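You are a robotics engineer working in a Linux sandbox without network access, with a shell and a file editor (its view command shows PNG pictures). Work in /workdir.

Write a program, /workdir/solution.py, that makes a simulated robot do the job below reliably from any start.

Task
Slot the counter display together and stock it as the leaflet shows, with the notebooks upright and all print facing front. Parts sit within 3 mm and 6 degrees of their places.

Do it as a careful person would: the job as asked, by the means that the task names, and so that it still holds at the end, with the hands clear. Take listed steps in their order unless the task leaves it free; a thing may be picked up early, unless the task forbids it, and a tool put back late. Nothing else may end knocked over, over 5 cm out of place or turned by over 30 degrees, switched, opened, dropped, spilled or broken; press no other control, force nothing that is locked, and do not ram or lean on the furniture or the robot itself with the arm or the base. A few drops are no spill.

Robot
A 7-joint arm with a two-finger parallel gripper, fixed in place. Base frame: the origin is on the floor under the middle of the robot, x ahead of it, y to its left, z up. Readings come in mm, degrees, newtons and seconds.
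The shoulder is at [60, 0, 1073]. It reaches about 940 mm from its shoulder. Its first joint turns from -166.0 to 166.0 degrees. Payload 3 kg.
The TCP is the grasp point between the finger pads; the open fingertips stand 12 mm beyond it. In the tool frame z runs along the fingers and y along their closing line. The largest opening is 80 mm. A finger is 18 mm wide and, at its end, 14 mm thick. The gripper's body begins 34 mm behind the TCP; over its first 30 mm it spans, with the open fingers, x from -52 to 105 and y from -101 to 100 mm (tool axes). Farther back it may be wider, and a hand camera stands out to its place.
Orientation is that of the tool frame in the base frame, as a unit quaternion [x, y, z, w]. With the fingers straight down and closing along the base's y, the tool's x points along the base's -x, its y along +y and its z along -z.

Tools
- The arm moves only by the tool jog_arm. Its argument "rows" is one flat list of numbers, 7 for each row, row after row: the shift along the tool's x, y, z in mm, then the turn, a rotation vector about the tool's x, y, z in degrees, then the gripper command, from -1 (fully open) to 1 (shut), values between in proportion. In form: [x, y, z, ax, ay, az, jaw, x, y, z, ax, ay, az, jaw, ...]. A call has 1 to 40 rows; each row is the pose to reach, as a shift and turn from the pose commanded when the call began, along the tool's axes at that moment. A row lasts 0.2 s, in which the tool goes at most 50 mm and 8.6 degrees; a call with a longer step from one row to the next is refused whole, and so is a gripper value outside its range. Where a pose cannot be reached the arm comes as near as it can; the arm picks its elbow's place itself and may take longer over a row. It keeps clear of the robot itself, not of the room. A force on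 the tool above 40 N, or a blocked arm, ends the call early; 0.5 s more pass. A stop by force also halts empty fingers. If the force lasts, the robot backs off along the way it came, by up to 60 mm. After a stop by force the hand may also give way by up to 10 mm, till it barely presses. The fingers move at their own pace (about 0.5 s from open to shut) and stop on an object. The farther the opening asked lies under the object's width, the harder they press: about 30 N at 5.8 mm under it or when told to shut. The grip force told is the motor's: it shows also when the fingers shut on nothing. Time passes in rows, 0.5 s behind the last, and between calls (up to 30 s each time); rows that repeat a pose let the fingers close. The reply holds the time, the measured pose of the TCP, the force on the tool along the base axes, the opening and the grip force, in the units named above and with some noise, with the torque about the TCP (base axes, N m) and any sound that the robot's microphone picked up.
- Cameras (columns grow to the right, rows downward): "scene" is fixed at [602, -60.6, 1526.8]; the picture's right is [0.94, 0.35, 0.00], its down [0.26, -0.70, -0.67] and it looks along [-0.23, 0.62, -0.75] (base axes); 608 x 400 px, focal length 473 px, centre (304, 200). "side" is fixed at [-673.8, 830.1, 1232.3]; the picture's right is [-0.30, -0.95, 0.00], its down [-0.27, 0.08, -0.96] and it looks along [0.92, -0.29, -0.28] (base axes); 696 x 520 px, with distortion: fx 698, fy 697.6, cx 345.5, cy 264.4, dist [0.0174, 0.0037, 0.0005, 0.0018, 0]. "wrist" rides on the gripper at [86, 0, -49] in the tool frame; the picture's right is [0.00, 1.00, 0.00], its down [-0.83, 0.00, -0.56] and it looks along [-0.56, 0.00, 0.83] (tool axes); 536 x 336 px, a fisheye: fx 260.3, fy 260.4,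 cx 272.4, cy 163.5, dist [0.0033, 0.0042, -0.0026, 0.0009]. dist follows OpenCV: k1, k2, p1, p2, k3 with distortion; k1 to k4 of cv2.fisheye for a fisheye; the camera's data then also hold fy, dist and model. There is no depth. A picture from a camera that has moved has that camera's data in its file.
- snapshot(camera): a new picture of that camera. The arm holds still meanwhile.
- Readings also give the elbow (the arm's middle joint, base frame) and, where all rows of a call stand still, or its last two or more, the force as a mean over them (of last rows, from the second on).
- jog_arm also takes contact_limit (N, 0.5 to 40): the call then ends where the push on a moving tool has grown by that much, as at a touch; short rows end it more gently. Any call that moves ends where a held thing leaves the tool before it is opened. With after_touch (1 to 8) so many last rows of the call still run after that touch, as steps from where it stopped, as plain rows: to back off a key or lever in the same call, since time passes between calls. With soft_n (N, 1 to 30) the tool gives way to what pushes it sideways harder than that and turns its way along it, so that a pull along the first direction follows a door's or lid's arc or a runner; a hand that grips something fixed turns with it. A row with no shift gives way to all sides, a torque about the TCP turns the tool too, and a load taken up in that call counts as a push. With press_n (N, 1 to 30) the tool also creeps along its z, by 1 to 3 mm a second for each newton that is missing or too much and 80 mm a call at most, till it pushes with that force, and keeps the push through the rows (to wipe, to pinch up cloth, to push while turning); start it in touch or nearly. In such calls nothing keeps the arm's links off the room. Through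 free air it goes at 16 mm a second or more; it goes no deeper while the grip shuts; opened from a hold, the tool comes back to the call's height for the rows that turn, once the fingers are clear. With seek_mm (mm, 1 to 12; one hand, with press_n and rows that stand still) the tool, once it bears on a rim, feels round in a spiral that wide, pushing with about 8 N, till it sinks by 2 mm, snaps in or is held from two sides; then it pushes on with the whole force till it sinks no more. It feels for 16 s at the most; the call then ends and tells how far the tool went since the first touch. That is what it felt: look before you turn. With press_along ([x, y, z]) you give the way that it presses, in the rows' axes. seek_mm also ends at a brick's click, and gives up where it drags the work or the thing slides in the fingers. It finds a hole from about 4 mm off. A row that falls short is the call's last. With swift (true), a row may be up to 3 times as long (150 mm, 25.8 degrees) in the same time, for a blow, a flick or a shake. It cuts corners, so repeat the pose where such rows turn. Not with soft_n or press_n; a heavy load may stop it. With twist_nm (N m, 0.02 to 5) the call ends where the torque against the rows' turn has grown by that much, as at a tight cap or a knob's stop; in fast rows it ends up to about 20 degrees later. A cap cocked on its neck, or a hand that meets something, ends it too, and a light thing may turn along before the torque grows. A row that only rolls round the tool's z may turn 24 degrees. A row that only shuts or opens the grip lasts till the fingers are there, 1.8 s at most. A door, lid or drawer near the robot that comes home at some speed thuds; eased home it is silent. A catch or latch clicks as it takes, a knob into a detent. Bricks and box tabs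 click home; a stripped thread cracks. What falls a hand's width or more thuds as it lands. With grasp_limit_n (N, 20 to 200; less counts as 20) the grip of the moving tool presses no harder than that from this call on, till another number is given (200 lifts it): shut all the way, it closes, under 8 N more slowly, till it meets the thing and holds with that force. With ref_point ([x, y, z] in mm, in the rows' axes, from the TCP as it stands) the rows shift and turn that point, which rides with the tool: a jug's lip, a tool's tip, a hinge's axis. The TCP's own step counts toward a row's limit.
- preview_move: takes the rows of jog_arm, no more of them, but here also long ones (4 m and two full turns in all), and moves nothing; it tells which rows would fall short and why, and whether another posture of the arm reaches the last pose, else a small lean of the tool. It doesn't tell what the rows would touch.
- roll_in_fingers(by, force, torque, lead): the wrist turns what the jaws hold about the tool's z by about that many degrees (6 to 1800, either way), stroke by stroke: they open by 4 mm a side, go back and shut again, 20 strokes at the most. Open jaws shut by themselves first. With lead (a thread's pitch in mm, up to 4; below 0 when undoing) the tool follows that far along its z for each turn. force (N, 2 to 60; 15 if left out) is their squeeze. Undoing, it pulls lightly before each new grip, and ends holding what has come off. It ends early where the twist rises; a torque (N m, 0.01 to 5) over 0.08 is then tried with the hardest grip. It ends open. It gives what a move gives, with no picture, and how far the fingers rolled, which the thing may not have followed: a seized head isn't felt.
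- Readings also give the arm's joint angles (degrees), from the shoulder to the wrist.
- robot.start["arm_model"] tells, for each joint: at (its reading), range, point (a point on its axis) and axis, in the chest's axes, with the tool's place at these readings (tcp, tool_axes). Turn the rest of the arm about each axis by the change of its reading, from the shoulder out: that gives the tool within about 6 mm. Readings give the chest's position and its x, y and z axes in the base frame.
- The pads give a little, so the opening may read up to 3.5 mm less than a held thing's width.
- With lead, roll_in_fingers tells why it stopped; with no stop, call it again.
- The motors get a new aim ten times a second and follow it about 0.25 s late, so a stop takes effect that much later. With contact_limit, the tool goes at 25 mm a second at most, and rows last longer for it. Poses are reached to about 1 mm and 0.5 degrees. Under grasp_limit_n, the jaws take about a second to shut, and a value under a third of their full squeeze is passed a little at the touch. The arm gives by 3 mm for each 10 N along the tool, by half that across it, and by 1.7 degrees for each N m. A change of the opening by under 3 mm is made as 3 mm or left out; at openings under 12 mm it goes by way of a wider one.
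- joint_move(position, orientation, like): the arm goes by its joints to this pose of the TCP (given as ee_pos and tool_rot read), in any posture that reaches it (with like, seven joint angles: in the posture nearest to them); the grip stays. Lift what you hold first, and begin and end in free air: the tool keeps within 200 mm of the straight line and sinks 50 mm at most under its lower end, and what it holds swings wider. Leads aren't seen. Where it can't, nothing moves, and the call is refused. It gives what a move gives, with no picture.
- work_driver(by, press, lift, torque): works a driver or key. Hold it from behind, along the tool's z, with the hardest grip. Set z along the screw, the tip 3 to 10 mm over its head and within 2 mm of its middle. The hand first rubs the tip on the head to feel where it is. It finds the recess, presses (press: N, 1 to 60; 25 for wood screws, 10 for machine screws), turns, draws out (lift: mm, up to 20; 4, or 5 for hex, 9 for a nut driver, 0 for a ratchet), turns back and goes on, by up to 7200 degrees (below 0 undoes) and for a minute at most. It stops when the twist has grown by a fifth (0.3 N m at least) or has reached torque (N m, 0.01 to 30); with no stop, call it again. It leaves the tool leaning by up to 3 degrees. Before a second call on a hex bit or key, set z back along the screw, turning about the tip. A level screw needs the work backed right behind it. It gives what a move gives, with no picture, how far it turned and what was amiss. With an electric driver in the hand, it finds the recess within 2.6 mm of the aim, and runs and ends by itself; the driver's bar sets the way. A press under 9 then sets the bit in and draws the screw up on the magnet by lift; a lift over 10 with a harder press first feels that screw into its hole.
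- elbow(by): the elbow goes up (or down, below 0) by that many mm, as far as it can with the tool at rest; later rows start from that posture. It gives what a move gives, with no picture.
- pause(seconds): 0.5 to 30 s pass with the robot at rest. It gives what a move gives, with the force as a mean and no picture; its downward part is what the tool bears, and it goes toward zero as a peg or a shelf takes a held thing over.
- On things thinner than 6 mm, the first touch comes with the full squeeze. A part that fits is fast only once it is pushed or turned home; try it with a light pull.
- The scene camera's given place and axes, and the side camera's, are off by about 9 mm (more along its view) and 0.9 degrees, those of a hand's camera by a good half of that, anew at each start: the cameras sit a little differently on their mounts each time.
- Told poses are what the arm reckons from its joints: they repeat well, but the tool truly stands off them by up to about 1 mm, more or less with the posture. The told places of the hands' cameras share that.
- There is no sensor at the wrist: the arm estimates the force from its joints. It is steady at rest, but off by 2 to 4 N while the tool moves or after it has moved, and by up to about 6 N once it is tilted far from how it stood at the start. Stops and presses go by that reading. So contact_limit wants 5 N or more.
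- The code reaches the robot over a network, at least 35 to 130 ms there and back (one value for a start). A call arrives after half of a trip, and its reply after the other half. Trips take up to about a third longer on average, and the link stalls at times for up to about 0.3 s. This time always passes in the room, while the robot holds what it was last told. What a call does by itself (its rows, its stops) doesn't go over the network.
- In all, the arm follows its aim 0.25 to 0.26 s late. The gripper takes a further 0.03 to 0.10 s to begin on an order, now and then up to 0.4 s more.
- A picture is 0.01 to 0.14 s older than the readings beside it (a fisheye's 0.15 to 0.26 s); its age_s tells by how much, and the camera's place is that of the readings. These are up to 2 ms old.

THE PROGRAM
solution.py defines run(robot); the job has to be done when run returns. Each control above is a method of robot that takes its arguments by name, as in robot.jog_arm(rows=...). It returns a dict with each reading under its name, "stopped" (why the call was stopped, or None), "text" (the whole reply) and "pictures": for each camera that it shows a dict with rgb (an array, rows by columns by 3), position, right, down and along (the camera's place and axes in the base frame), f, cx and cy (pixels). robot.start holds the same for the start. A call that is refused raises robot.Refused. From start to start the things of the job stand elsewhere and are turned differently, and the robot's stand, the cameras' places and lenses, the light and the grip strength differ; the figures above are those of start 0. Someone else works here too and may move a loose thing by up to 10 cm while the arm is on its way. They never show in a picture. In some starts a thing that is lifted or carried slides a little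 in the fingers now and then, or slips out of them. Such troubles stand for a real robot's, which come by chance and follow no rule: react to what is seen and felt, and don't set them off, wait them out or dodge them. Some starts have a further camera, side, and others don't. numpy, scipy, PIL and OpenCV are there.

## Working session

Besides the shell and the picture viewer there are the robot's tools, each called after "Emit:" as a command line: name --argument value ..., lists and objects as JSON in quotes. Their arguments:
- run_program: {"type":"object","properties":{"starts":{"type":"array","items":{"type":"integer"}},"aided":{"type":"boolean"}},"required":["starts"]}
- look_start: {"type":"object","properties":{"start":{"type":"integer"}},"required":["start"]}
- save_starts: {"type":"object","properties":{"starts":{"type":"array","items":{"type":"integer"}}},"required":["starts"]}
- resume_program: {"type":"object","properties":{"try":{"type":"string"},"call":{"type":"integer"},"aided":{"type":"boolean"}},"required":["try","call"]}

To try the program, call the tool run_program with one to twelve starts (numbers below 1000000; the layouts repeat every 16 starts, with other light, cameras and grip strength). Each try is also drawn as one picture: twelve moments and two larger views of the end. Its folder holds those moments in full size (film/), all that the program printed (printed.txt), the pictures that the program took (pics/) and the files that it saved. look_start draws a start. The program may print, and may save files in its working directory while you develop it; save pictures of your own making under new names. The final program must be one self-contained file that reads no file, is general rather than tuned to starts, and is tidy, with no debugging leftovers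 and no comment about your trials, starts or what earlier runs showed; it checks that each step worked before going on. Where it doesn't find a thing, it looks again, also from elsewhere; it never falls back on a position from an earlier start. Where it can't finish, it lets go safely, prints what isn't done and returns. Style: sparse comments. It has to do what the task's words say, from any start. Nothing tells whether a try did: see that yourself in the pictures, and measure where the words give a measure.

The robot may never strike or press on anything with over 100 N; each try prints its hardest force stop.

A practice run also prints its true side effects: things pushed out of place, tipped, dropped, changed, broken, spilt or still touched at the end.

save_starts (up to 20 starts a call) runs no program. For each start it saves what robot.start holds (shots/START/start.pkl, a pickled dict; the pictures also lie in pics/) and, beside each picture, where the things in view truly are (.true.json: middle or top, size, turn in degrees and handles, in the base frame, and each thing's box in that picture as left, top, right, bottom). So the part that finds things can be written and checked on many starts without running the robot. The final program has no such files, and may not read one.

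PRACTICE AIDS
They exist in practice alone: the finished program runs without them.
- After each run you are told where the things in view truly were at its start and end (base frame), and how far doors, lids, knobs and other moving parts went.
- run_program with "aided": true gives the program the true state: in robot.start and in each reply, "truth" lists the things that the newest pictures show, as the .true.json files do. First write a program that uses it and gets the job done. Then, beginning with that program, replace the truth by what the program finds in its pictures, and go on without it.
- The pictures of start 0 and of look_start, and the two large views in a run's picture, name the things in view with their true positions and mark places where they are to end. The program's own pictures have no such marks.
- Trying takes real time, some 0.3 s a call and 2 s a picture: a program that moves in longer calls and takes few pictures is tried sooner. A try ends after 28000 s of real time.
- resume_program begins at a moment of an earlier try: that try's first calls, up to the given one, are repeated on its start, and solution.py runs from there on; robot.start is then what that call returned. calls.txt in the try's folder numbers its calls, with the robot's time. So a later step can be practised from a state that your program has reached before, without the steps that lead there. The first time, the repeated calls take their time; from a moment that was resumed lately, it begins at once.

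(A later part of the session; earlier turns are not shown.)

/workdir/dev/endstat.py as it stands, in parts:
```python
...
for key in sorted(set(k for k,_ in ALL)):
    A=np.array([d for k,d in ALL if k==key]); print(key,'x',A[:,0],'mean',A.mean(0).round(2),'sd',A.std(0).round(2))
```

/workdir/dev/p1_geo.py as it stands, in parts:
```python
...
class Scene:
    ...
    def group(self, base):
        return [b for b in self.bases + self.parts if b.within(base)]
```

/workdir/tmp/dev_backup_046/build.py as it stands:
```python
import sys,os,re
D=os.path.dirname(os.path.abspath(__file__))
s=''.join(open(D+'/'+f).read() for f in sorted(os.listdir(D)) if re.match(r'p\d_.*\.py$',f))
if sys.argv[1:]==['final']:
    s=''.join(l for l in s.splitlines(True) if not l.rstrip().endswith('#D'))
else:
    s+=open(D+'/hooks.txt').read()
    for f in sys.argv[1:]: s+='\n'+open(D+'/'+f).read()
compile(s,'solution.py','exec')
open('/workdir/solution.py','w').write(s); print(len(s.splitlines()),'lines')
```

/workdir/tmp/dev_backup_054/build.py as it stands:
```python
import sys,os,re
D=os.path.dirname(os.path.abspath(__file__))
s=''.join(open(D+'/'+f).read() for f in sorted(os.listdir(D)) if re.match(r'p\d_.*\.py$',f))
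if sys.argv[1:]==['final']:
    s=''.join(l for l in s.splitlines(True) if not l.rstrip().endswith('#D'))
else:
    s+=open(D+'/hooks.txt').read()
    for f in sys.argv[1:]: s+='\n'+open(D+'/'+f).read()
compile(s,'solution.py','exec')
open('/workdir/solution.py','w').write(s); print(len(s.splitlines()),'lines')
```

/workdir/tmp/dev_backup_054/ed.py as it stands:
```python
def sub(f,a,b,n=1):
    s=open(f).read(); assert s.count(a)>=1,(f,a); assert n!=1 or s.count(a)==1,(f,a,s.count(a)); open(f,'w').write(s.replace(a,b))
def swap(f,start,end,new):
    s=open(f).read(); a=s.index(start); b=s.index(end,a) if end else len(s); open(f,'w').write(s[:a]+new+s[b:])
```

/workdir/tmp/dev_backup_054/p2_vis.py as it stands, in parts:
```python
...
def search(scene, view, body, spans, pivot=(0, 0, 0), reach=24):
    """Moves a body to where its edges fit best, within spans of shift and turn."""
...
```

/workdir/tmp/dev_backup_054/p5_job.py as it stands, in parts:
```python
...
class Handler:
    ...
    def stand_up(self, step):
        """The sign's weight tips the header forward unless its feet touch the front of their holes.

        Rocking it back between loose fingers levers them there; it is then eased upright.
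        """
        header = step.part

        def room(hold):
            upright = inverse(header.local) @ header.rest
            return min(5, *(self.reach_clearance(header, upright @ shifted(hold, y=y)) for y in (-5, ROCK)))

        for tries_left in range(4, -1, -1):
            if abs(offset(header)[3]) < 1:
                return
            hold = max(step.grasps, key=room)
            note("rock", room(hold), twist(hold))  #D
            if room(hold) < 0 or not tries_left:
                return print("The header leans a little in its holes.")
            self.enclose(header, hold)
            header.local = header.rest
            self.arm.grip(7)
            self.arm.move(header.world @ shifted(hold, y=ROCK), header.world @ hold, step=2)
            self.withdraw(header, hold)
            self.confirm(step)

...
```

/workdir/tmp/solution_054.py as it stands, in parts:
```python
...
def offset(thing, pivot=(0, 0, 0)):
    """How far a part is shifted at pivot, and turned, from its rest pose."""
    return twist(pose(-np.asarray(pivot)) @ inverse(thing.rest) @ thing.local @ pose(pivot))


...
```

Emit:
resume_program --try "054_start3037" --call 76

```text
start 3037: the program ran to its end; ended at 168 s after 0 calls; force stops 1, the hardest at 62 N; side effects: display low is still touched; picture: runs/061_start3037/film.png
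truly, at the start (base frame, mm): display plinth middle [374.0, 469.0, 766.0], turned 132.0 degrees; side board middle [546.0, 205.0, 807.0], turned -14.0 degrees; side board middle [659.0, 177.0, 807.0], turned -14.0 degrees; low cross board middle [106.0, 691.0, 772.0], turned -55.0 degrees; medium cross board middle [151.0, 722.0, 785.0], turned -55.0 degrees; tall cross board middle [200.0, 756.0, 798.0], turned -55.0 degrees; divider middle [616.0, 245.0, 800.0], turned -14.0 degrees; display notebook middle [701.0, 352.0, 811.0], turned -14.0 degrees; display notebook middle [575.0, 317.0, 811.0], turned -14.0 degrees; display notebook middle [685.0, 289.0, 811.0], turned -14.0 degrees; display notebook middle [590.0, 380.0, 811.0], turned -14.0 degrees; header sign middle [251.0, 791.0, 870.0], turned -55.0 degrees; board holder middle [180.0, 742.0, 760.0], turned -55.0 degrees
truly, at the end (base frame, mm): display plinth middle [374.0, 468.0, 766.0], turned 132.0 degrees; side board middle [444.0, 409.0, 807.0], turned -138.0 degrees; side board middle [324.0, 544.0, 807.0], turned -138.0 degrees; low cross board middle [105.0, 691.0, 772.0], turned -55.0 degrees; medium cross board middle [151.0, 722.0, 785.0], turned -55.0 degrees; tall cross board middle [200.0, 756.0, 798.0], turned -55.0 degrees; divider middle [616.0, 246.0, 800.0], turned -14.0 degrees; display notebook middle [701.0, 354.0, 811.0], turned -14.0 degrees; display notebook middle [575.0, 317.0, 811.0], turned -14.0 degrees; display notebook middle [686.0, 290.0, 811.0], turned -14.0 degrees; display notebook middle [590.0, 381.0, 811.0], turned -14.0 degrees; header sign middle [251.0, 791.0, 870.0], turned -55.0 degrees; board holder middle [180.0, 742.0, 760.0], turned -55.0 degrees
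t: 167.8
ee_pos: [121.6, 667.4, 790.9]
tool_rot: [0.887, -0.463, 0.002, 0.0]
wrist_force: [1.8, -0.6, 0.1]
mean force: [1.16, -1.14, 1.3]
ft_torque: [-0.02, 0.23, -0.07]
opening: 3.5
grasp_force: 32.1
joint angles: [84.2, 43.5, 0.6, 97.6, -1.0, 39.0, -39.4]
elbow: [87.2, 276.1, 1244.9]
joints allow a turn about the tool's z of: [190.0, -200.0]
chest position: [0.0, 0.0, 1072.9]
chest axes: [[1.0, 0.0, 0.0], [0.0, 1.0
```

```bash
cat > /workdir/solution.py <<'E'
def run(robot):
    print(robot.start["stopped"], "|", robot.start["text"][420:900])
E
```

```text
(no output)
```

Emit:
resume_program --try "054_start3037" --call 64

```text
start 3037: the program ran to its end; ended at 146 s after 0 calls; force stops 0; side effects: none; picture: runs/062_start3037/film.png
truly, at the start (base frame, mm): display plinth middle [374.0, 469.0, 766.0], turned 132.0 degrees; side board middle [546.0, 205.0, 807.0], turned -14.0 degrees; side board middle [659.0, 177.0, 807.0], turned -14.0 degrees; low cross board middle [106.0, 691.0, 772.0], turned -55.0 degrees; medium cross board middle [151.0, 722.0, 785.0], turned -55.0 degrees; tall cross board middle [200.0, 756.0, 798.0], turned -55.0 degrees; divider middle [616.0, 245.0, 800.0], turned -14.0 degrees; display notebook middle [701.0, 352.0, 811.0], turned -14.0 degrees; display notebook middle [575.0, 317.0, 811.0], turned -14.0 degrees; display notebook middle [685.0, 289.0, 811.0], turned -14.0 degrees; display notebook middle [590.0, 380.0, 811.0], turned -14.0 degrees; header sign middle [251.0, 791.0, 870.0], turned -55.0 degrees; board holder middle [180.0, 742.0, 760.0], turned -55.0 degrees
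truly, at the end (base frame, mm): display plinth middle [374.0, 468.0, 766.0], turned 132.0 degrees; side board middle [444.0, 409.0, 807.0], turned -138.0 degrees; side board middle [324.0, 544.0, 807.0], turned -138.0 degrees; low cross board middle [106.0, 691.0, 772.0], turned -55.0 degrees; medium cross board middle [151.0, 722.0, 785.0], turned -55.0 degrees; tall cross board middle [200.0, 756.0, 798.0], turned -55.0 degrees; divider middle [616.0, 246.0, 800.0], turned -14.0 degrees; display notebook middle [701.0, 354.0, 811.0], turned -14.0 degrees; display notebook middle [575.0, 317.0, 811.0], turned -14.0 degrees; display notebook middle [686.0, 290.0, 811.0], turned -14.0 degrees; display notebook middle [590.0, 381.0, 811.0], turned -14.0 degrees; header sign middle [251.0, 791.0, 870.0], turned -55.0 degrees; board holder middle [180.0, 742.0, 760.0], turned -55.0 degrees; leaflet middle [579.0, 762.0, 873.0], turned -58.0 degrees; book holder middle [624.0, 280.0, 752.0], turned -14.0 degrees
None | [0.0, 1.0, 0.0], [0.0, 0.0, 1.0]]
```

Emit:
resume_program --try "054_start3037" --call 76

```text
start 3037: the program ran to its end; ended at 168 s after 0 calls; force stops 1, the hardest at 62 N; side effects: display low is still touched; picture: runs/063_start3037/film.png
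truly, at the start (base frame, mm): display plinth middle [374.0, 469.0, 766.0], turned 132.0 degrees; side board middle [546.0, 205.0, 807.0], turned -14.0 degrees; side board middle [659.0, 177.0, 807.0], turned -14.0 degrees; low cross board middle [106.0, 691.0, 772.0], turned -55.0 degrees; medium cross board middle [151.0, 722.0, 785.0], turned -55.0 degrees; tall cross board middle [200.0, 756.0, 798.0], turned -55.0 degrees; divider middle [616.0, 245.0, 800.0], turned -14.0 degrees; display notebook middle [701.0, 352.0, 811.0], turned -14.0 degrees; display notebook middle [575.0, 317.0, 811.0], turned -14.0 degrees; display notebook middle [685.0, 289.0, 811.0], turned -14.0 degrees; display notebook middle [590.0, 380.0, 811.0], turned -14.0 degrees; header sign middle [251.0, 791.0, 870.0], turned -55.0 degrees; board holder middle [180.0, 742.0, 760.0], turned -55.0 degrees
truly, at the end (base frame, mm): display plinth middle [374.0, 468.0, 766.0], turned 132.0 degrees; side board middle [444.0, 409.0, 807.0], turned -138.0 degrees; side board middle [324.0, 544.0, 807.0], turned -138.0 degrees; low cross board middle [105.0, 691.0, 772.0], turned -55.0 degrees; medium cross board middle [151.0, 722.0, 785.0], turned -55.0 degrees; tall cross board middle [200.0, 756.0, 798.0], turned -55.0 degrees; divider middle [616.0, 246.0, 800.0], turned -14.0 degrees; display notebook middle [701.0, 354.0, 811.0], turned -14.0 degrees; display notebook middle [575.0, 317.0, 811.0], turned -14.0 degrees; display notebook middle [686.0, 290.0, 811.0], turned -14.0 degrees; display notebook middle [590.0, 381.0, 811.0], turned -14.0 degrees; header sign middle [251.0, 791.0, 870.0], turned -55.0 degrees; board holder middle [180.0, 742.0, 760.0], turned -55.0 degrees
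stopped in row 2: the force on the tool passed its limit at 62 N (the readings are from after the stop); the commanded pose is now the measured one | , 0.0], [0.0, 0.0, 1.0]]
stops so far: 1, the hardest at 62 N
stopped in row 2: the force on the tool passed its limit at 62 N (the readings are from after the stop); the commanded pose is now the measured one
```

```bash
cat > /workdir/solution.py <<'E'
import re
def run(robot):
    def rows(*ops): return [v for o in ops for v in (0, 0, 0, 0, 0, 0, 1 - o / 40)]
    def tell(r): 
        m = re.search(r'limit at (\d+)', r['stopped'] or '')
        return m.group(1) if m else '-'
    variants = [('snap', lambda: [robot.jog_arm(rows=rows(0, 0, 0))]),
                ('via12', lambda: [robot.jog_arm(rows=rows(12, 12, 0, 0, 0))]),
                ('ramp', lambda: [robot.jog_arm(rows=rows(18, 12, 9, 6, 3, 0, 0, 0))]),
                ('limit', lambda: [robot.jog_arm(rows=rows(0, 0, 0, 0, 0), grasp_limit_n=100)])]
    for name, f in variants:
        out = []
        for d in (0, 1, -1, 2, -2, 3, -3, 0):
            r0 = robot.jog_arm(rows=[0, d, 0, 0, 0, 0, 1 - 25 / 40] * 3)
            r = f()[-1]
            out.append('%s(%.1f,%.0f,%.1fs)' % (tell(r), r['opening'], r['grasp_force'], r['t'] - r0['t']))
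            r2 = robot.jog_arm(rows=rows(25, 25, 25))
            robot.jog_arm(rows=[0, -d, 0, 0, 0, 0, 1 - 25 / 40] * 3)
        print(name, *out, r2['opening'], r2['ee_pos'])
E
```

```text
(no output)
```

Emit:
resume_program --try "054_start3037" --call 75

```text
start 3037: the program ran to its end; ended at 345 s after 128 calls; force stops 0; side effects: none; picture: runs/064_start3037/film.png
truly, at the start (base frame, mm): display plinth middle [374.0, 469.0, 766.0], turned 132.0 degrees; side board middle [546.0, 205.0, 807.0], turned -14.0 degrees; side board middle [659.0, 177.0, 807.0], turned -14.0 degrees; low cross board middle [106.0, 691.0, 772.0], turned -55.0 degrees; medium cross board middle [151.0, 722.0, 785.0], turned -55.0 degrees; tall cross board middle [200.0, 756.0, 798.0], turned -55.0 degrees; divider middle [616.0, 245.0, 800.0], turned -14.0 degrees; display notebook middle [701.0, 352.0, 811.0], turned -14.0 degrees; display notebook middle [575.0, 317.0, 811.0], turned -14.0 degrees; display notebook middle [685.0, 289.0, 811.0], turned -14.0 degrees; display notebook middle [590.0, 380.0, 811.0], turned -14.0 degrees; header sign middle [251.0, 791.0, 870.0], turned -55.0 degrees; board holder middle [180.0, 742.0, 760.0], turned -55.0 degrees
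truly, at the end (base frame, mm): display plinth middle [374.0, 468.0, 766.0], turned 132.0 degrees; side board middle [444.0, 409.0, 807.0], turned -138.0 degrees; side board middle [324.0, 544.0, 807.0], turned -138.0 degrees; low cross board middle [105.0, 691.0, 772.0], turned -55.0 degrees; medium cross board middle [151.0, 722.0, 785.0], turned -55.0 degrees; tall cross board middle [200.0, 756.0, 798.0], turned -55.0 degrees; divider middle [616.0, 246.0, 800.0], turned -14.0 degrees; display notebook middle [701.0, 354.0, 811.0], turned -14.0 degrees; display notebook middle [575.0, 317.0, 811.0], turned -14.0 degrees; display notebook middle [686.0, 290.0, 811.0], turned -14.0 degrees; display notebook middle [590.0, 381.0, 811.0], turned -14.0 degrees; header sign middle [251.0, 792.0, 870.0], turned -55.0 degrees; board holder middle [179.0, 742.0, 760.0], turned -55.0 degrees
snap -(3.9,32,1.6s) -(3.9,32,1.4s) -(3.9,32,1.4s) -(3.9,32,1.4s) -(3.9,32,1.3s) -(3.9,32,1.4s) -(3.5,32,1.4s) -(3.5,32,1.4s) 24.6 [122.1, 667.3, 791.0]
via12 -(3.2,32,2.1s) -(3.2,32,2.0s) -(3.2,32,1.9s) -(3.9,32,1.8s) -(3.9,32,1.9s) -(3.5,32,2.0s) -(3.9,31,1.9s) -(3.9,32,2.0s) 25.1 [122.2, 667.5, 790.4]
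ramp -(3.9,31,2.3s) -(3.9,32,2.4s) -(3.9,31,2.3s) -(3.9,32,2.2s) -(3.9,32,2.4s) -(3.9,32,2.4s) -(3.9,32,2.9s) -(3.9,32,2.4s) 25.1 [122.4, 667.7, 790.6]
limit -(3.9,32,1.7s) -(3.9,32,1.8s) -(3.5,32,1.7s) -(3.2,32,1.8s) -(3.2,32,1.8s) -(3.2,32,1.8s) -(3.9,32,1.7s) -(3.9,32,1.8s) 25.1 [121.9, 667.2, 790.3]
```

```bash
cd /workdir/dev && sed -i "s/'x',A\[:,0\]/'x',A[:,0],'y',A[:,1]/" endstat.py && python endstat.py /workdir/tmp/ends054.txt | grep -A1 "(0, 30)"; cd ../runs; for d in 04[2-9]_* 05[0-5]_*; do [ -f $d/notes.txt ] && echo $d $(sed -n '/===== header/,$p' $d/notes.txt | grep -E '^(seated|rock)' | awk '/^seated/{gsub(/[\[\]]/,""); printf "(y %s tilt %s) ",$3,$5} /^rock/{printf "rock%s ",$2}'); done; grep -l "leans" 04[68]_*/printed.txt 054_*/printed.txt; for s in 3036 3037 3038 3039 3040 3041 3042 3043 3044 3045 3046 3047; do echo -n "$s:$(tail -25 054_start$s/calls.txt | grep -c snapshot) "; done
```

```text
(0, 30) x [-0.7  0.4 -0.2 -0.  -0.4  0.4  0.2 -0.   0.6  0.3  0.2  0.7] y [ 0.5  0.2  0.2 -2.   0.6  0.7  0.3 -0.6 -2.2 -1.4 -1.7  0.6] mean [ 0.12 -0.4   0.  ] sd [0.39 1.07 0.  ]
(45, -21.5) x [ 0.2  0.4  0.3  0.2  0.1 -0.3  0.4 -1.8 -0.2  0.  -0.2 -0.4] y [ 0.5 -0.1  0.3  1.  -0.   0.6  0.7  0.   0.3  0.1 -1.1 -1.3] mean [-0.11  0.08  0.  ] sd [0.57 0.65 0.  ]
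042_start100
042_start102
042_start107
042_start108
043_start100
043_start116
043_start164
044_start100
044_start116
044_start164
045_start3000 (y 0.79 tilt 2.67) rock5 (y 0.76 tilt 0.22)
045_start3001 (y 0.36 tilt 0.24)
045_start3006 (y 0.31 tilt 0.93)
045_start3008 (y 0.73 tilt 0.13)
045_start3009 (y 0.51 tilt 2.53) rock5 (y 0.21 tilt -0.06)
045_start3011 (y 0.09 tilt 0.76)
047_start3021 (y 0.41 tilt 0.60)
049_start148 (y 0.55 tilt 0.34)
050_start148 (y 0.58 tilt -0.08)
051_start126 (y 0.49 tilt 0.06)
052_start126 (y 0.71 tilt 0.42)
053_start132 (y 0.56 tilt 2.31) rock5 (y 0.58 tilt 0.03)
055_start3037 (y 0.21 tilt -0.09)
055_start3043 (y 0.57 tilt 2.58) rock5 (y 0.28 tilt -0.15)
3036:4 3037:4 3038:5 3039:5 3040:5 3041:6 3042:5 3043:4 3044:6 3045:5 3046:3 3047:5 
```

```bash
cd /workdir/dev && python - <<'E'
from ed import *
sub('p5_job.py','if abs(offset(header)[3]) < 1:','if abs(offset(header)[3]) < 0.6:')
E
python build.py final && python lint.py && cp /workdir/solution.py /workdir/tmp/solution_065.py && diff /workdir/tmp/solution_054.py /workdir/solution.py
```

```text
2404 lines
unused local candidates 585 {'layer'}
note 0 truth 0 open 0
long lines 0 132
285c285
<         self.notebooks = [Body(colour + " notebook", notebook_shape(colour), books, standing(x, y, 8), (1.5, 1, 0.2, 1.5, 0.2, 1))
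---
>         self.notebooks = [Body(colour + " notebook", notebook_shape(colour), books, standing(x, y, 8), (0.25, 1, 0.2, 1.5, 0.2, 1))
1638c1638
<             if abs(offset(header)[3]) < 1:
---
>             if abs(offset(header)[3]) < 0.6:
```

Emit:
run_program --starts '[3048,3049,3050,3051,3052,3053,3054,3055,3056,3057,3058,3059]'

```text
start 3048: the program ran to its end; ended at 806 s after 349 calls; force stops 0; side effects: none; picture: runs/065_start3048/film.png
truly, at the start (base frame, mm): display plinth middle [316.0, 533.0, 766.0], turned 51.0 degrees; side board middle [311.0, 296.0, 807.0], turned -45.0 degrees; side board middle [393.0, 214.0, 807.0], turned -45.0 degrees; low cross board middle [68.0, 645.0, 772.0], turned -37.0 degrees; medium cross board middle [101.0, 689.0, 785.0], turned -37.0 degrees; tall cross board middle [137.0, 737.0, 798.0], turned -37.0 degrees; divider middle [391.0, 294.0, 800.0], turned -45.0 degrees; display notebook middle [519.0, 342.0, 811.0], turned -45.0 degrees; display notebook middle [392.0, 376.0, 811.0], turned -45.0 degrees; display notebook middle [473.0, 296.0, 811.0], turned -45.0 degrees; display notebook middle [438.0, 423.0, 811.0], turned -45.0 degrees; header sign middle [174.0, 787.0, 870.0], turned -37.0 degrees; book holder middle [415.0, 319.0, 752.0], turned -45.0 degrees
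truly, at the end (base frame, mm): display plinth middle [316.0, 533.0, 766.0], turned 51.0 degrees; side board middle [271.0, 454.0, 807.0], turned 141.0 degrees; side board middle [383.0, 595.0, 807.0], turned 141.0 degrees; low cross board middle [340.0, 513.0, 786.0], turned 51.0 degrees; medium cross board middle [327.0, 524.0, 799.0], turned -129.0 degrees; tall cross board middle [314.0, 535.0, 812.0], turned 51.0 degrees; divider middle [327.0, 524.0, 834.0], turned 141.0 degrees; display notebook middle [305.0, 483.0, 825.0], turned 52.0 degrees; display notebook middle [362.0, 555.0, 825.0], turned 51.0 degrees; display notebook middle [292.0, 495.0, 855.0], turned 52.0 degrees; display notebook middle [349.0, 566.0, 855.0], turned 51.0 degrees; header sign middle [293.0, 552.0, 870.0], turned 52.0 degrees; board holder middle [122.0, 719.0, 760.0], turned -36.0 degrees

start 3049: the program ran to its end; ended at 808 s after 343 calls; force stops 0; side effects: none; picture: runs/065_start3049/film.png
truly, at the start (base frame, mm): display plinth middle [332.0, 398.0, 766.0], turned -148.0 degrees; side board middle [483.0, 264.0, 807.0], turned -75.0 degrees; side board middle [512.0, 152.0, 807.0], turned -75.0 degrees; low cross board middle [55.0, 584.0, 772.0], turned -55.0 degrees; medium cross board middle [100.0, 615.0, 785.0], turned -55.0 degrees; tall cross board middle [149.0, 649.0, 798.0], turned -55.0 degrees; divider middle [551.0, 222.0, 800.0], turned -75.0 degrees; display notebook middle [686.0, 198.0, 811.0], turned -75.0 degrees; display notebook middle [594.0, 292.0, 811.0], turned -75.0 degrees; display notebook middle [623.0, 182.0, 811.0], turned -75.0 degrees; display notebook middle [657.0, 309.0, 811.0], turned -75.0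 degrees; header sign middle [200.0, 684.0, 870.0], turned -55.0 degrees; book holder middle [585.0, 231.0, 752.0], turned -75.0 degrees; leaflet middle [516.0, 724.0, 873.0], turned -35.0 degrees; board holder middle [129.0, 635.0, 760.0], turned -55.0 degrees
truly, at the end (base frame, mm): display plinth middle [353.0, 363.0, 766.0], turned -129.0 degrees; side board middle [400.0, 442.0, 807.0], turned -39.0 degrees; side board middle [287.0, 302.0, 807.0], turned -39.0 degrees; low cross board middle [330.0, 382.0, 786.0], turned 51.0 degrees; medium cross board middle [344.0, 372.0, 799.0], turned -129.0 degrees; tall cross board middle [357.0, 361.0, 812.0], turned 51.0 degrees; divider middle [344.0, 372.0, 834.0], turned -39.0 degrees; display notebook middle [365.0, 412.0, 825.0], turned -129.0 degrees; display notebook middle [308.0, 342.0, 825.0], turned -129.0 degrees; display notebook middle [378.0, 400.0, 855.0], turned -130.0 degrees; display notebook middle [320.0, 330.0, 855.0], turned -129.0 degrees; header sign middle [377.0, 344.0, 870.0], turned -129.0 degrees; board holder middle [130.0, 636.0, 760.0], turned -56.0 degrees

start 3050: the program ran to its end; ended at 780 s after 341 calls; force stops 0; side effects: none; picture: runs/065_start3050/film.png
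truly, at the start (base frame, mm): display plinth middle [382.0, 419.0, 766.0], turned -154.0 degrees; side board middle [494.0, 173.0, 807.0], turned -32.0 degrees; side board middle [592.0, 112.0, 807.0], turned -32.0 degrees; low cross board middle [148.0, 597.0, 772.0], turned -52.0 degrees; medium cross board middle [192.0, 631.0, 785.0], turned -52.0 degrees; tall cross board middle [239.0, 669.0, 798.0], turned -52.0 degrees; divider middle [572.0, 189.0, 800.0], turned -32.0 degrees; display notebook middle [687.0, 264.0, 811.0], turned -32.0 degrees; display notebook middle [556.0, 270.0, 811.0], turned -32.0 degrees; display notebook middle [653.0, 209.0, 811.0], turned -32.0 degrees; display notebook middle [591.0, 325.0, 811.0], turned -32.0 degrees; header sign middle [287.0, 707.0, 870.0], turned -52.0 degrees; book holder middle [591.0, 219.0, 752.0], turned -32.0 degrees
truly, at the end (base frame, mm): display plinth middle [412.0, 375.0, 766.0], turned -153.0 degrees; side board middle [486.0, 428.0, 807.0], turned -63.0 degrees; side board middle [326.0, 346.0, 807.0], turned -63.0 degrees; low cross board middle [399.0, 402.0, 786.0], turned -153.0 degrees; medium cross board middle [406.0, 387.0, 799.0], turned 27.0 degrees; tall cross board middle [414.0, 372.0, 812.0], turned 27.0 degrees; divider middle [406.0, 387.0, 834.0], turned -63.0 degrees; display notebook middle [443.0, 414.0, 825.0], turned -153.0 degrees; display notebook middle [361.0, 373.0, 825.0], turned -153.0 degrees; display notebook middle [449.0, 399.0, 855.0], turned -153.0 degrees; display notebook middle [369.0, 357.0, 855.0], turned -153.0 degrees; header sign middle [426.0, 349.0, 870.0], turned -153.0 degrees; board holder middle [218.0, 654.0, 760.0], turned -51.0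 degrees

start 3051: the program ran to its end; ended at 798 s after 346 calls; force stops 0; side effects: none; picture: runs/065_start3051/film.png
truly, at the start (base frame, mm): display plinth middle [458.0, 564.0, 766.0], turned -127.0 degrees; side board middle [622.0, 299.0, 807.0], turned -63.0 degrees; side board middle [674.0, 195.0, 807.0], turned -63.0 degrees; low cross board middle [158.0, 629.0, 772.0], turned -33.0 degrees; medium cross board middle [188.0, 675.0, 785.0], turned -33.0 degrees; tall cross board middle [221.0, 725.0, 798.0], turned -33.0 degrees; divider middle [698.0, 271.0, 800.0], turned -63.0 degrees; display notebook middle [835.0, 276.0, 811.0], turned -63.0 degrees; display notebook middle [726.0, 349.0, 811.0], turned -63.0 degrees; display notebook middle [777.0, 247.0, 811.0], turned -63.0 degrees; display notebook middle [784.0, 378.0, 811.0], turned -63.0 degrees; header sign middle [255.0, 777.0, 870.0], turned -33.0 degrees; board holder middle [207.0, 704.0, 760.0], turned -33.0 degrees
truly, at the end (base frame, mm): display plinth middle [419.0, 509.0, 766.0], turned -127.0 degrees; side board middle [462.0, 589.0, 807.0], turned -37.0 degrees; side board middle [354.0, 445.0, 807.0], turned -37.0 degrees; low cross board middle [395.0, 527.0, 786.0], turned 53.0 degrees; medium cross board middle [408.0, 517.0, 799.0], turned 53.0 degrees; tall cross board middle [422.0, 506.0, 812.0], turned 53.0 degrees; divider middle [408.0, 517.0, 835.0], turned -37.0 degrees; display notebook middle [429.0, 557.0, 825.0], turned -127.0 degrees; display notebook middle [374.0, 486.0, 825.0], turned -128.0 degrees; display notebook middle [442.0, 546.0, 855.0], turned -128.0 degrees; display notebook middle [388.0, 473.0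, 855.0], turned -127.0 degrees; header sign middle [441.0, 492.0, 870.0], turned -127.0 degrees; book holder middle [729.0, 287.0, 752.0], turned -63.0 degrees

start 3052: the program ran to its end; ended at 902 s after 377 calls; force stops 0; side effects: none; picture: runs/065_start3052/film.png
truly, at the start (base frame, mm): display plinth middle [557.0, 563.0, 766.0], turned 135.0 degrees; side board middle [595.0, 185.0, 807.0], turned -33.0 degrees; side board middle [692.0, 122.0, 807.0], turned -33.0 degrees; low cross board middle [229.0, 640.0, 772.0], turned -57.0 degrees; medium cross board middle [276.0, 670.0, 785.0], turned -57.0 degrees; tall cross board middle [326.0, 702.0, 798.0], turned -57.0 degrees; divider middle [673.0, 200.0, 800.0], turned -33.0 degrees; display notebook middle [790.0, 273.0, 811.0], turned -33.0 degrees; display notebook middle [659.0, 281.0, 811.0], turned -33.0 degrees; display notebook middle [754.0, 219.0, 811.0], turned -33.0 degrees; display notebook middle [694.0, 335.0, 811.0], turned -33.0 degrees; header sign middle [378.0, 735.0, 870.0], turned -57.0 degrees; book holder middle [693.0, 229.0, 752.0], turned -33.0 degrees
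truly, at the end (base frame, mm): display plinth middle [522.0, 452.0, 766.0], turned 138.0 degrees; side board middle [598.0, 402.0, 807.0], turned -132.0 degrees; side board middle [464.0, 523.0, 807.0], turned -132.0 degrees; low cross board middle [543.0, 474.0, 786.0], turned 138.0 degrees; medium cross board middle [531.0, 462.0, 799.0], turned 138.0 degrees; tall cross board middle [520.0, 450.0, 812.0], turned -42.0 degrees; divider middle [531.0, 462.0, 835.0], turned -132.0 degrees; display notebook middle [570.0, 438.0, 825.0], turned 137.0 degrees; display notebook middle [503.0, 499.0, 825.0], turned 138.0 degrees; display notebook middle [559.0, 426.0, 855.0], turned 138.0 degrees; display notebook middle [492.0, 486.0, 855.0], turned 137.0 degrees; header sign middle [502.0, 430.0, 870.0], turned 138.0 degrees; board holder middle [305.0, 689.0, 760.0], turned -57.0 degrees

start 3053: the program ran to its end; ended at 1256 s after 519 calls; force stops 0; side effects: none; picture: runs/065_start3053/film.png
truly, at the start (base frame, mm): display plinth middle [374.0, 469.0, 766.0], turned 132.0 degrees; side board middle [546.0, 205.0, 807.0], turned -14.0 degrees; side board middle [659.0, 178.0, 807.0], turned -14.0 degrees; low cross board middle [105.0, 691.0, 772.0], turned -55.0 degrees; medium cross board middle [150.0, 722.0, 785.0], turned -55.0 degrees; tall cross board middle [200.0, 756.0, 798.0], turned -55.0 degrees; divider middle [616.0, 245.0, 800.0], turned -14.0 degrees; display notebook middle [701.0, 353.0, 811.0], turned -14.0 degrees; display notebook middle [575.0, 317.0, 811.0], turned -14.0 degrees; display notebook middle [685.0, 289.0, 811.0], turned -14.0 degrees; display notebook middle [590.0, 380.0, 811.0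], turned -14.0 degrees; header sign middle [250.0, 791.0, 870.0], turned -55.0 degrees; book holder middle [624.0, 279.0, 752.0], turned -14.0 degrees
truly, at the end (base frame, mm): display plinth middle [373.0, 469.0, 766.0], turned 132.0 degrees; side board middle [443.0, 411.0, 807.0], turned -138.0 degrees; side board middle [323.0, 546.0, 807.0], turned -138.0 degrees; low cross board middle [396.0, 489.0, 786.0], turned 132.0 degrees; medium cross board middle [383.0, 478.0, 799.0], turned 132.0 degrees; tall cross board middle [370.0, 467.0, 812.0], turned -48.0 degrees; divider middle [383.0, 478.0, 835.0], turned -138.0 degrees; display notebook middle [419.0, 450.0, 825.0], turned 131.0 degrees; display notebook middle [360.0, 517.0, 825.0], turned 132.0 degrees; display notebook middle [406.0, 439.0, 855.0], turned 131.0 degrees; display notebook middle [347.0, 506.0, 855.0], turned 132.0 degrees; header sign middle [352.0, 450.0, 870.0], turned 132.0 degrees; board holder middle [180.0, 741.0, 760.0], turned -56.0 degrees
Trying again: the black notebook has slipped out of the fingers
Trying again: the black notebook has slipped out of the fingers

start 3054: the program ran to its end; ended at 765 s after 334 calls; force stops 0; side effects: none; picture: runs/065_start3054/film.png
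truly, at the start (base frame, mm): display plinth middle [322.0, 447.0, 766.0], turned -139.0 degrees; side board middle [404.0, 233.0, 807.0], turned -34.0 degrees; side board middle [500.0, 168.0, 807.0], turned -34.0 degrees; low cross board middle [124.0, 641.0, 772.0], turned -50.0 degrees; medium cross board middle [166.0, 676.0, 785.0], turned -50.0 degrees; tall cross board middle [212.0, 715.0, 798.0], turned -50.0 degrees; divider middle [482.0, 246.0, 800.0], turned -34.0 degrees; display notebook middle [600.0, 318.0, 811.0], turned -34.0 degrees; display notebook middle [469.0, 328.0, 811.0], turned -34.0 degrees; display notebook middle [563.0, 264.0, 811.0], turned -34.0 degrees; display notebook middle [505.0, 382.0, 811.0], turned -34.0 degrees; header sign middle [259.0, 755.0, 870.0], turned -50.0 degrees; book holder middle [502.0, 275.0, 752.0], turned -34.0 degrees
truly, at the end (base frame, mm): display plinth middle [347.0, 419.0, 766.0], turned -151.0 degrees; side board middle [419.0, 473.0, 807.0], turned -62.0 degrees; side board middle [261.0, 387.0, 807.0], turned -62.0 degrees; low cross board middle [333.0, 445.0, 786.0], turned 29.0 degrees; medium cross board middle [340.0, 430.0, 799.0], turned -151.0 degrees; tall cross board middle [349.0, 415.0, 812.0], turned 29.0 degrees; divider middle [341.0, 430.0, 834.0], turned -61.0 degrees; display notebook middle [376.0, 460.0, 825.0], turned -151.0 degrees; display notebook middle [296.0, 416.0, 825.0], turned -152.0 degrees; display notebook middle [384.0, 444.0, 855.0], turned -152.0 degrees; display notebook middle [304.0, 401.0, 855.0], turned -151.0 degrees; header sign middle [361.0, 392.0, 870.0], turned -152.0 degrees; board holder middle [192.0, 699.0, 760.0], turned -50.0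 degrees

start 3055: the program ran to its end; ended at 801 s after 360 calls; force stops 0; side effects: none; picture: runs/065_start3055/film.png
truly, at the start (base frame, mm): display plinth middle [347.0, 524.0, 766.0], turned -139.0 degrees; side board middle [395.0, 345.0, 807.0], turned -57.0 degrees; side board middle [459.0, 247.0, 807.0], turned -57.0 degrees; low cross board middle [73.0, 724.0, 772.0], turned -42.0 degrees; medium cross board middle [110.0, 765.0, 785.0], turned -42.0 degrees; tall cross board middle [150.0, 810.0, 798.0], turned -42.0 degrees; divider middle [473.0, 326.0, 800.0], turned -57.0 degrees; display notebook middle [609.0, 347.0, 811.0], turned -57.0 degrees; display notebook middle [492.0, 407.0, 811.0], turned -57.0 degrees; display notebook middle [554.0, 311.0, 811.0], turned -57.0 degrees; display notebook middle [546.0, 442.0, 811.0], turned -57.0 degrees; header sign middle [191.0, 855.0, 870.0], turned -42.0 degrees; book holder middle [502.0, 345.0, 752.0], turned -57.0 degrees
truly, at the end (base frame, mm): display plinth middle [347.0, 524.0, 766.0], turned -139.0 degrees; side board middle [406.0, 593.0, 807.0], turned -49.0 degrees; side board middle [270.0, 475.0, 807.0], turned -49.0 degrees; low cross board middle [327.0, 546.0, 786.0], turned -139.0 degrees; medium cross board middle [338.0, 534.0, 799.0], turned 41.0 degrees; tall cross board middle [349.0, 521.0, 812.0], turned 41.0 degrees; divider middle [338.0, 534.0, 834.0], turned -49.0 degrees; display notebook middle [367.0, 570.0, 825.0], turned -139.0 degrees; display notebook middle [298.0, 511.0, 825.0], turned -139.0 degrees; display notebook middle [377.0, 557.0, 855.0], turned -139.0 degrees; display notebook middle [309.0, 498.0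, 855.0], turned -139.0 degrees; header sign middle [366.0, 502.0, 870.0], turned -139.0 degrees; board holder middle [134.0, 791.0, 760.0], turned -41.0 degrees
Trying again: the medium cross board has slipped out of the fingers

start 3056: the program ran to its end; ended at 835 s after 363 calls; force stops 0; side effects: none; picture: runs/065_start3056/film.png
truly, at the start (base frame, mm): display plinth middle [444.0, 518.0, 766.0], turned 45.0 degrees; side board middle [485.0, 350.0, 807.0], turned -66.0 degrees; side board middle [533.0, 244.0, 807.0], turned -66.0 degrees; low cross board middle [279.0, 619.0, 772.0], turned -16.0 degrees; medium cross board middle [294.0, 672.0, 785.0], turned -16.0 degrees; tall cross board middle [311.0, 730.0, 798.0], turned -16.0 degrees; divider middle [559.0, 319.0, 800.0], turned -66.0 degrees; display notebook middle [696.0, 318.0, 811.0], turned -66.0 degrees; display notebook middle [591.0, 396.0, 811.0], turned -66.0 degrees; display notebook middle [637.0, 292.0, 811.0], turned -66.0 degrees; display notebook middle [650.0, 422.0, 811.0], turned -66.0 degrees; header sign middle [327.0, 789.0, 870.0], turned -16.0 degrees; book holder middle [591.0, 334.0, 752.0], turned -66.0 degrees
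truly, at the end (base frame, mm): display plinth middle [444.0, 518.0, 766.0], turned 45.0 degrees; side board middle [390.0, 445.0, 807.0], turned 135.0 degrees; side board middle [517.0, 572.0, 807.0], turned 135.0 degrees; low cross board middle [466.0, 496.0, 786.0], turned -135.0 degrees; medium cross board middle [454.0, 509.0, 799.0], turned 45.0 degrees; tall cross board middle [442.0, 521.0, 812.0], turned -135.0 degrees; divider middle [454.0, 508.0, 834.0], turned 135.0 degrees; display notebook middle [427.0, 471.0, 825.0], turned 45.0 degrees; display notebook middle [492.0, 534.0, 825.0], turned 45.0 degrees; display notebook middle [415.0, 483.0, 855.0], turned 45.0 degrees; display notebook middle [479.0, 546.0, 855.0], turned 45.0 degrees; header sign middle [423.0, 540.0, 870.0], turned 45.0 degrees; board holder middle [304.0, 708.0, 760.0], turned -15.0 degrees

start 3057: the program ran to its end; ended at 728 s after 317 calls; force stops 0; side effects: none; picture: runs/065_start3057/film.png
truly, at the start (base frame, mm): display plinth middle [445.0, 381.0, 766.0], turned 32.0 degrees; side board middle [495.0, 183.0, 807.0], turned -54.0 degrees; side board middle [563.0, 89.0, 807.0], turned -54.0 degrees; low cross board middle [120.0, 580.0, 772.0], turned -56.0 degrees; medium cross board middle [165.0, 611.0, 785.0], turned -56.0 degrees; tall cross board middle [215.0, 645.0, 798.0], turned -56.0 degrees; divider middle [573.0, 168.0, 800.0], turned -54.0 degrees; display notebook middle [708.0, 195.0, 811.0], turned -54.0 degrees; display notebook middle [589.0, 249.0, 811.0], turned -54.0 degrees; display notebook middle [656.0, 157.0, 811.0], turned -54.0 degrees; display notebook middle [642.0, 287.0, 811.0], turned -54.0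 degrees; header sign middle [266.0, 679.0, 870.0], turned -56.0 degrees; board holder middle [194.0, 631.0, 760.0], turned -56.0 degrees; leaflet middle [625.0, 674.0, 873.0], turned -46.0 degrees
truly, at the end (base frame, mm): display plinth middle [445.0, 380.0, 766.0], turned 33.0 degrees; side board middle [377.0, 320.0, 807.0], turned 123.0 degrees; side board middle [528.0, 417.0, 807.0], turned 123.0 degrees; low cross board middle [462.0, 354.0, 786.0], turned -147.0 degrees; medium cross board middle [453.0, 369.0, 799.0], turned -147.0 degrees; tall cross board middle [444.0, 383.0, 812.0], turned -147.0 degrees; divider middle [453.0, 369.0, 834.0], turned 122.0 degrees; display notebook middle [419.0, 337.0, 825.0], turned 33.0 degrees; display notebook middle [495.0, 386.0, 825.0], turned 33.0 degrees; display notebook middle [409.0, 352.0, 855.0], turned 33.0 degrees; display notebook middle [486.0, 400.0, 855.0], turned 33.0 degrees; header sign middle [429.0, 405.0, 870.0], turned 33.0 degrees; book holder middle [602.0, 189.0, 752.0], turned -54.0 degrees; leaflet middle [625.0, 674.0, 873.0], turned -46.0 degrees

start 3058: the program ran to its end; ended at 817 s after 362 calls; force stops 0; side effects: none; picture: runs/065_start3058/film.png
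truly, at the start (base frame, mm): display plinth middle [665.0, 171.0, 766.0], turned -77.0 degrees; side board middle [576.0, -45.0, 807.0], turned -106.0 degrees; side board middle [544.0, -157.0, 807.0], turned -106.0 degrees; low cross board middle [612.0, 435.0, 772.0], turned -94.0 degrees; medium cross board middle [667.0, 431.0, 785.0], turned -94.0 degrees; tall cross board middle [727.0, 427.0, 798.0], turned -94.0 degrees; divider middle [613.0, -116.0, 800.0], turned -106.0 degrees; display notebook middle [717.0, -206.0, 811.0], turned -106.0 degrees; display notebook middle [686.0, -78.0, 811.0], turned -106.0 degrees; display notebook middle [655.0, -188.0, 811.0], turned -106.0 degrees; display notebook middle [749.0, -96.0, 811.0], turned -106.0 degrees; header sign middle [788.0, 422.0, 870.0], turned -94.0 degrees
truly, at the end (base frame, mm): display plinth middle [659.0, 125.0, 766.0], turned -77.0 degrees; side board middle [627.0, 210.0, 807.0], turned 13.0 degrees; side board middle [666.0, 34.0, 807.0], turned 13.0 degrees; low cross board middle [630.0, 118.0, 786.0], turned -77.0 degrees; medium cross board middle [646.0, 122.0, 799.0], turned -77.0 degrees; tall cross board middle [663.0, 126.0, 812.0], turned 103.0 degrees; divider middle [646.0, 122.0, 834.0], turned 13.0 degrees; display notebook middle [628.0, 164.0, 825.0], turned -77.0 degrees; display notebook middle [648.0, 75.0, 825.0], turned -77.0 degrees; display notebook middle [645.0, 168.0, 855.0], turned -77.0 degrees; display notebook middle [664.0, 79.0, 855.0], turned -77.0 degrees; header sign middle [688.0, 132.0, 870.0], turned -77.0 degrees; board holder middle [701.0, 427.0, 760.0], turned -95.0 degrees
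Trying again: the tall cross board has slipped out of the fingers

start 3059: the program ran to its end; ended at 1042 s after 445 calls; force stops 0; side effects: none; picture: runs/065_start3059/film.png
truly, at the start (base frame, mm): display plinth middle [556.0, 527.0, 766.0], turned 120.0 degrees; side board middle [619.0, 272.0, 807.0], turned -42.0 degrees; side board middle [704.0, 193.0, 807.0], turned -42.0 degrees; low cross board middle [290.0, 637.0, 772.0], turned -16.0 degrees; medium cross board middle [304.0, 690.0, 785.0], turned -16.0 degrees; tall cross board middle [320.0, 747.0, 798.0], turned -16.0 degrees; divider middle [698.0, 273.0, 800.0], turned -42.0 degrees; display notebook middle [825.0, 327.0, 811.0], turned -42.0 degrees; display notebook middle [697.0, 356.0, 811.0], turned -42.0 degrees; display notebook middle [781.0, 279.0, 811.0], turned -42.0 degrees; display notebook middle [740.0, 404.0, 811.0], turned -42.0 degrees; header sign middle [337.0, 807.0, 870.0], turned -16.0 degrees
truly, at the end (base frame, mm): display plinth middle [540.0, 508.0, 766.0], turned 120.0 degrees; side board middle [597.0, 436.0, 807.0], turned -150.0 degrees; side board middle [507.0, 592.0, 807.0], turned -150.0 degrees; low cross board middle [566.0, 522.0, 786.0], turned 120.0 degrees; medium cross board middle [552.0, 514.0, 799.0], turned 120.0 degrees; tall cross board middle [537.0, 506.0, 812.0], turned 120.0 degrees; divider middle [552.0, 514.0, 834.0], turned -150.0 degrees; display notebook middle [581.0, 479.0, 825.0], turned 120.0 degrees; display notebook middle [536.0, 557.0, 825.0], turned 120.0 degrees; display notebook middle [566.0, 472.0, 855.0], turned 120.0 degrees; display notebook middle [522.0, 549.0, 855.0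], turned 120.0 degrees; header sign middle [514.0, 493.0, 870.0], turned 120.0 degrees; book holder middle [723.0, 300.0, 752.0], turned -42.0 degrees
Trying again: there is no clear way down
```

```bash
cd /workdir/dev && cmp /workdir/solution.py /workdir/runs/065_start3048/solution.py && echo same-as-run; python - <<'E'
D={
3048:"316 533 51;271 454 141;383 595 141;340 513 51;327 524 -129;314 535 51;327 524 141;305 483 52;362 555 51;292 495 52;349 566 51;293 552 52",
3049:"353 363 -129;400 442 -39;287 302 -39;330 382 51;344 372 -129;357 361 51;344 372 -39;365 412 -129;308 342 -129;378 400 -130;320 330 -129;377 344 -129",
3050:"412 375 -153;486 428 -63;326 346 -63;399 402 -153;406 387 27;414 372 27;406 387 -63;443 414 -153;361 373 -153;449 399 -153;369 357 -153;426 349 -153",
3051:"419 509 -127;462 589 -37;354 445 -37;395 527 53;408 517 53;422 506 53;408 517 -37 835;429 557 -127;374 486 -128;442 546 -128;388 473 -127;441 492 -127",
3052:"522 452 138;598 402 -132;464 523 -132;543 474 138;531 462 138;520 450 -42;531 462 -132 835;570 438 137;503 499 138;559 426 138;492 486 137;502 430 138",
3053:"373 469 132;443 411 -138;323 546 -138;396 489 132;383 478 132;370 467 -48;383 478 -138 835;419 450 131;360 517 132;406 439 131;347 506 132;352 450 132",
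3054:"347 419 -151;419 473 -62;261 387 -62;333 445 29;340 430 -151;349 415 29;341 430 -61;376 460 -151;296 416 -152;384 444 -152;304 401 -151;361 392 -152",
3055:"347 524 -139;406 593 -49;270 475 -49;327 546 -139;338 534 41;349 521 41;338 534 -49;367 570 -139;298 511 -139;377 557 -139;309 498 -139;366 502 -139",
3056:"444 518 45;390 445 135;517 572 135;466 496 -135;454 509 45;442 521 -135;454 508 135;427 471 45;492 534 45;415 483 45;479 546 45;423 540 45",
3057:"445 380 33;377 320 123;528 417 123;462 354 -147;453 369 -147;444 383 -147;453 369 122;419 337 33;495 386 33;409 352 33;486 400 33;429 405 33",
3058:"659 125 -77;627 210 13;666 34 13;630 118 -77;646 122 -77;663 126 103;646 122 13;628 164 -77;648 75 -77;645 168 -77;664 79 -77;688 132 -77",
3059:"540 508 120;597 436 -150;507 592 -150;566 522 120;552 514 120;537 506 120;552 514 -150;581 479 120;536 557 120;566 472 120;522 549 120;514 493 120"}
N=['display plinth','side board','side board','low cross board','medium cross board','tall cross board','divider']+['display notebook']*4+['header sign']
Z=[766,807,807,786,799,812,834,825,825,855,855,870]
with open('/workdir/tmp/ends065.txt','w') as f:
    for k,s in D.items():
        P=[list(map(float,p.split())) for p in s.split(';')]
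        f.write('%d: '%k+'; '.join('%s middle [%s, %s, %s], turned %s degrees'%(n,p[0],p[1],p[3] if len(p)>3 else z,p[2]) for n,z,p in zip(N,Z,P))+'\n')
import cv2,glob,numpy as np
ims=[]
for k in D:
    f=sorted(glob.glob('/workdir/runs/065_start%d/film/*.png'%k))[-1]; im=cv2.resize(cv2.imread(f),(500,329),interpolation=cv2.INTER_AREA); cv2.putText(im,str(k),(5,22),0,.7,(0,255,255),2); ims.append(im)
cv2.imwrite('/workdir/tmp/a.png',np.vstack([np.hstack(ims[i:i+4]) for i in (0,4,8)]))
E
python endstat.py /workdir/tmp/ends065.txt | sed 's/ x \[.*mean/ mean/'
```

```text
same-as-run
3048 11 parts; worst 1.5 mm (display notebook), 1 deg
3049 11 parts; worst 2.2 mm (display notebook), 1 deg
3050 11 parts; worst 2.1 mm (display notebook), 0 deg
3051 11 parts; worst 2.7 mm (display notebook), 1 deg
3052 11 parts; worst 1.0 mm (divider), 1 deg
3053 11 parts; worst 1.3 mm (header sign), 1 deg
3054 11 parts; worst 1.0 mm (display notebook), 1 deg
3055 11 parts; worst 0.7 mm (header sign), 0 deg
3056 11 parts; worst 1.0 mm (header sign), 0 deg
3057 11 parts; worst 1.2 mm (display notebook), 1 deg
3058 11 parts; worst 1.3 mm (display notebook), 0 deg
3059 11 parts; worst 1.4 mm (display notebook), 0 deg
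(-45, -21.5) mean [-0.21  0.22  0.  ] sd [0.34 0.53 0.  ]
(-45, -4.5) mean [0.47 0.3  0.  ] sd [0.7  0.44 0.  ]
(0, 30) mean [ 0.07 -0.1   0.  ] sd [0.39 0.77 0.  ]
(45, -21.5) mean [ 0.44 -0.15  0.  ] sd [0.6  0.38 0.  ]
(45, -4.5) mean [ 0.73 -0.01  0.  ] sd [0.92 0.67 0.  ]
```

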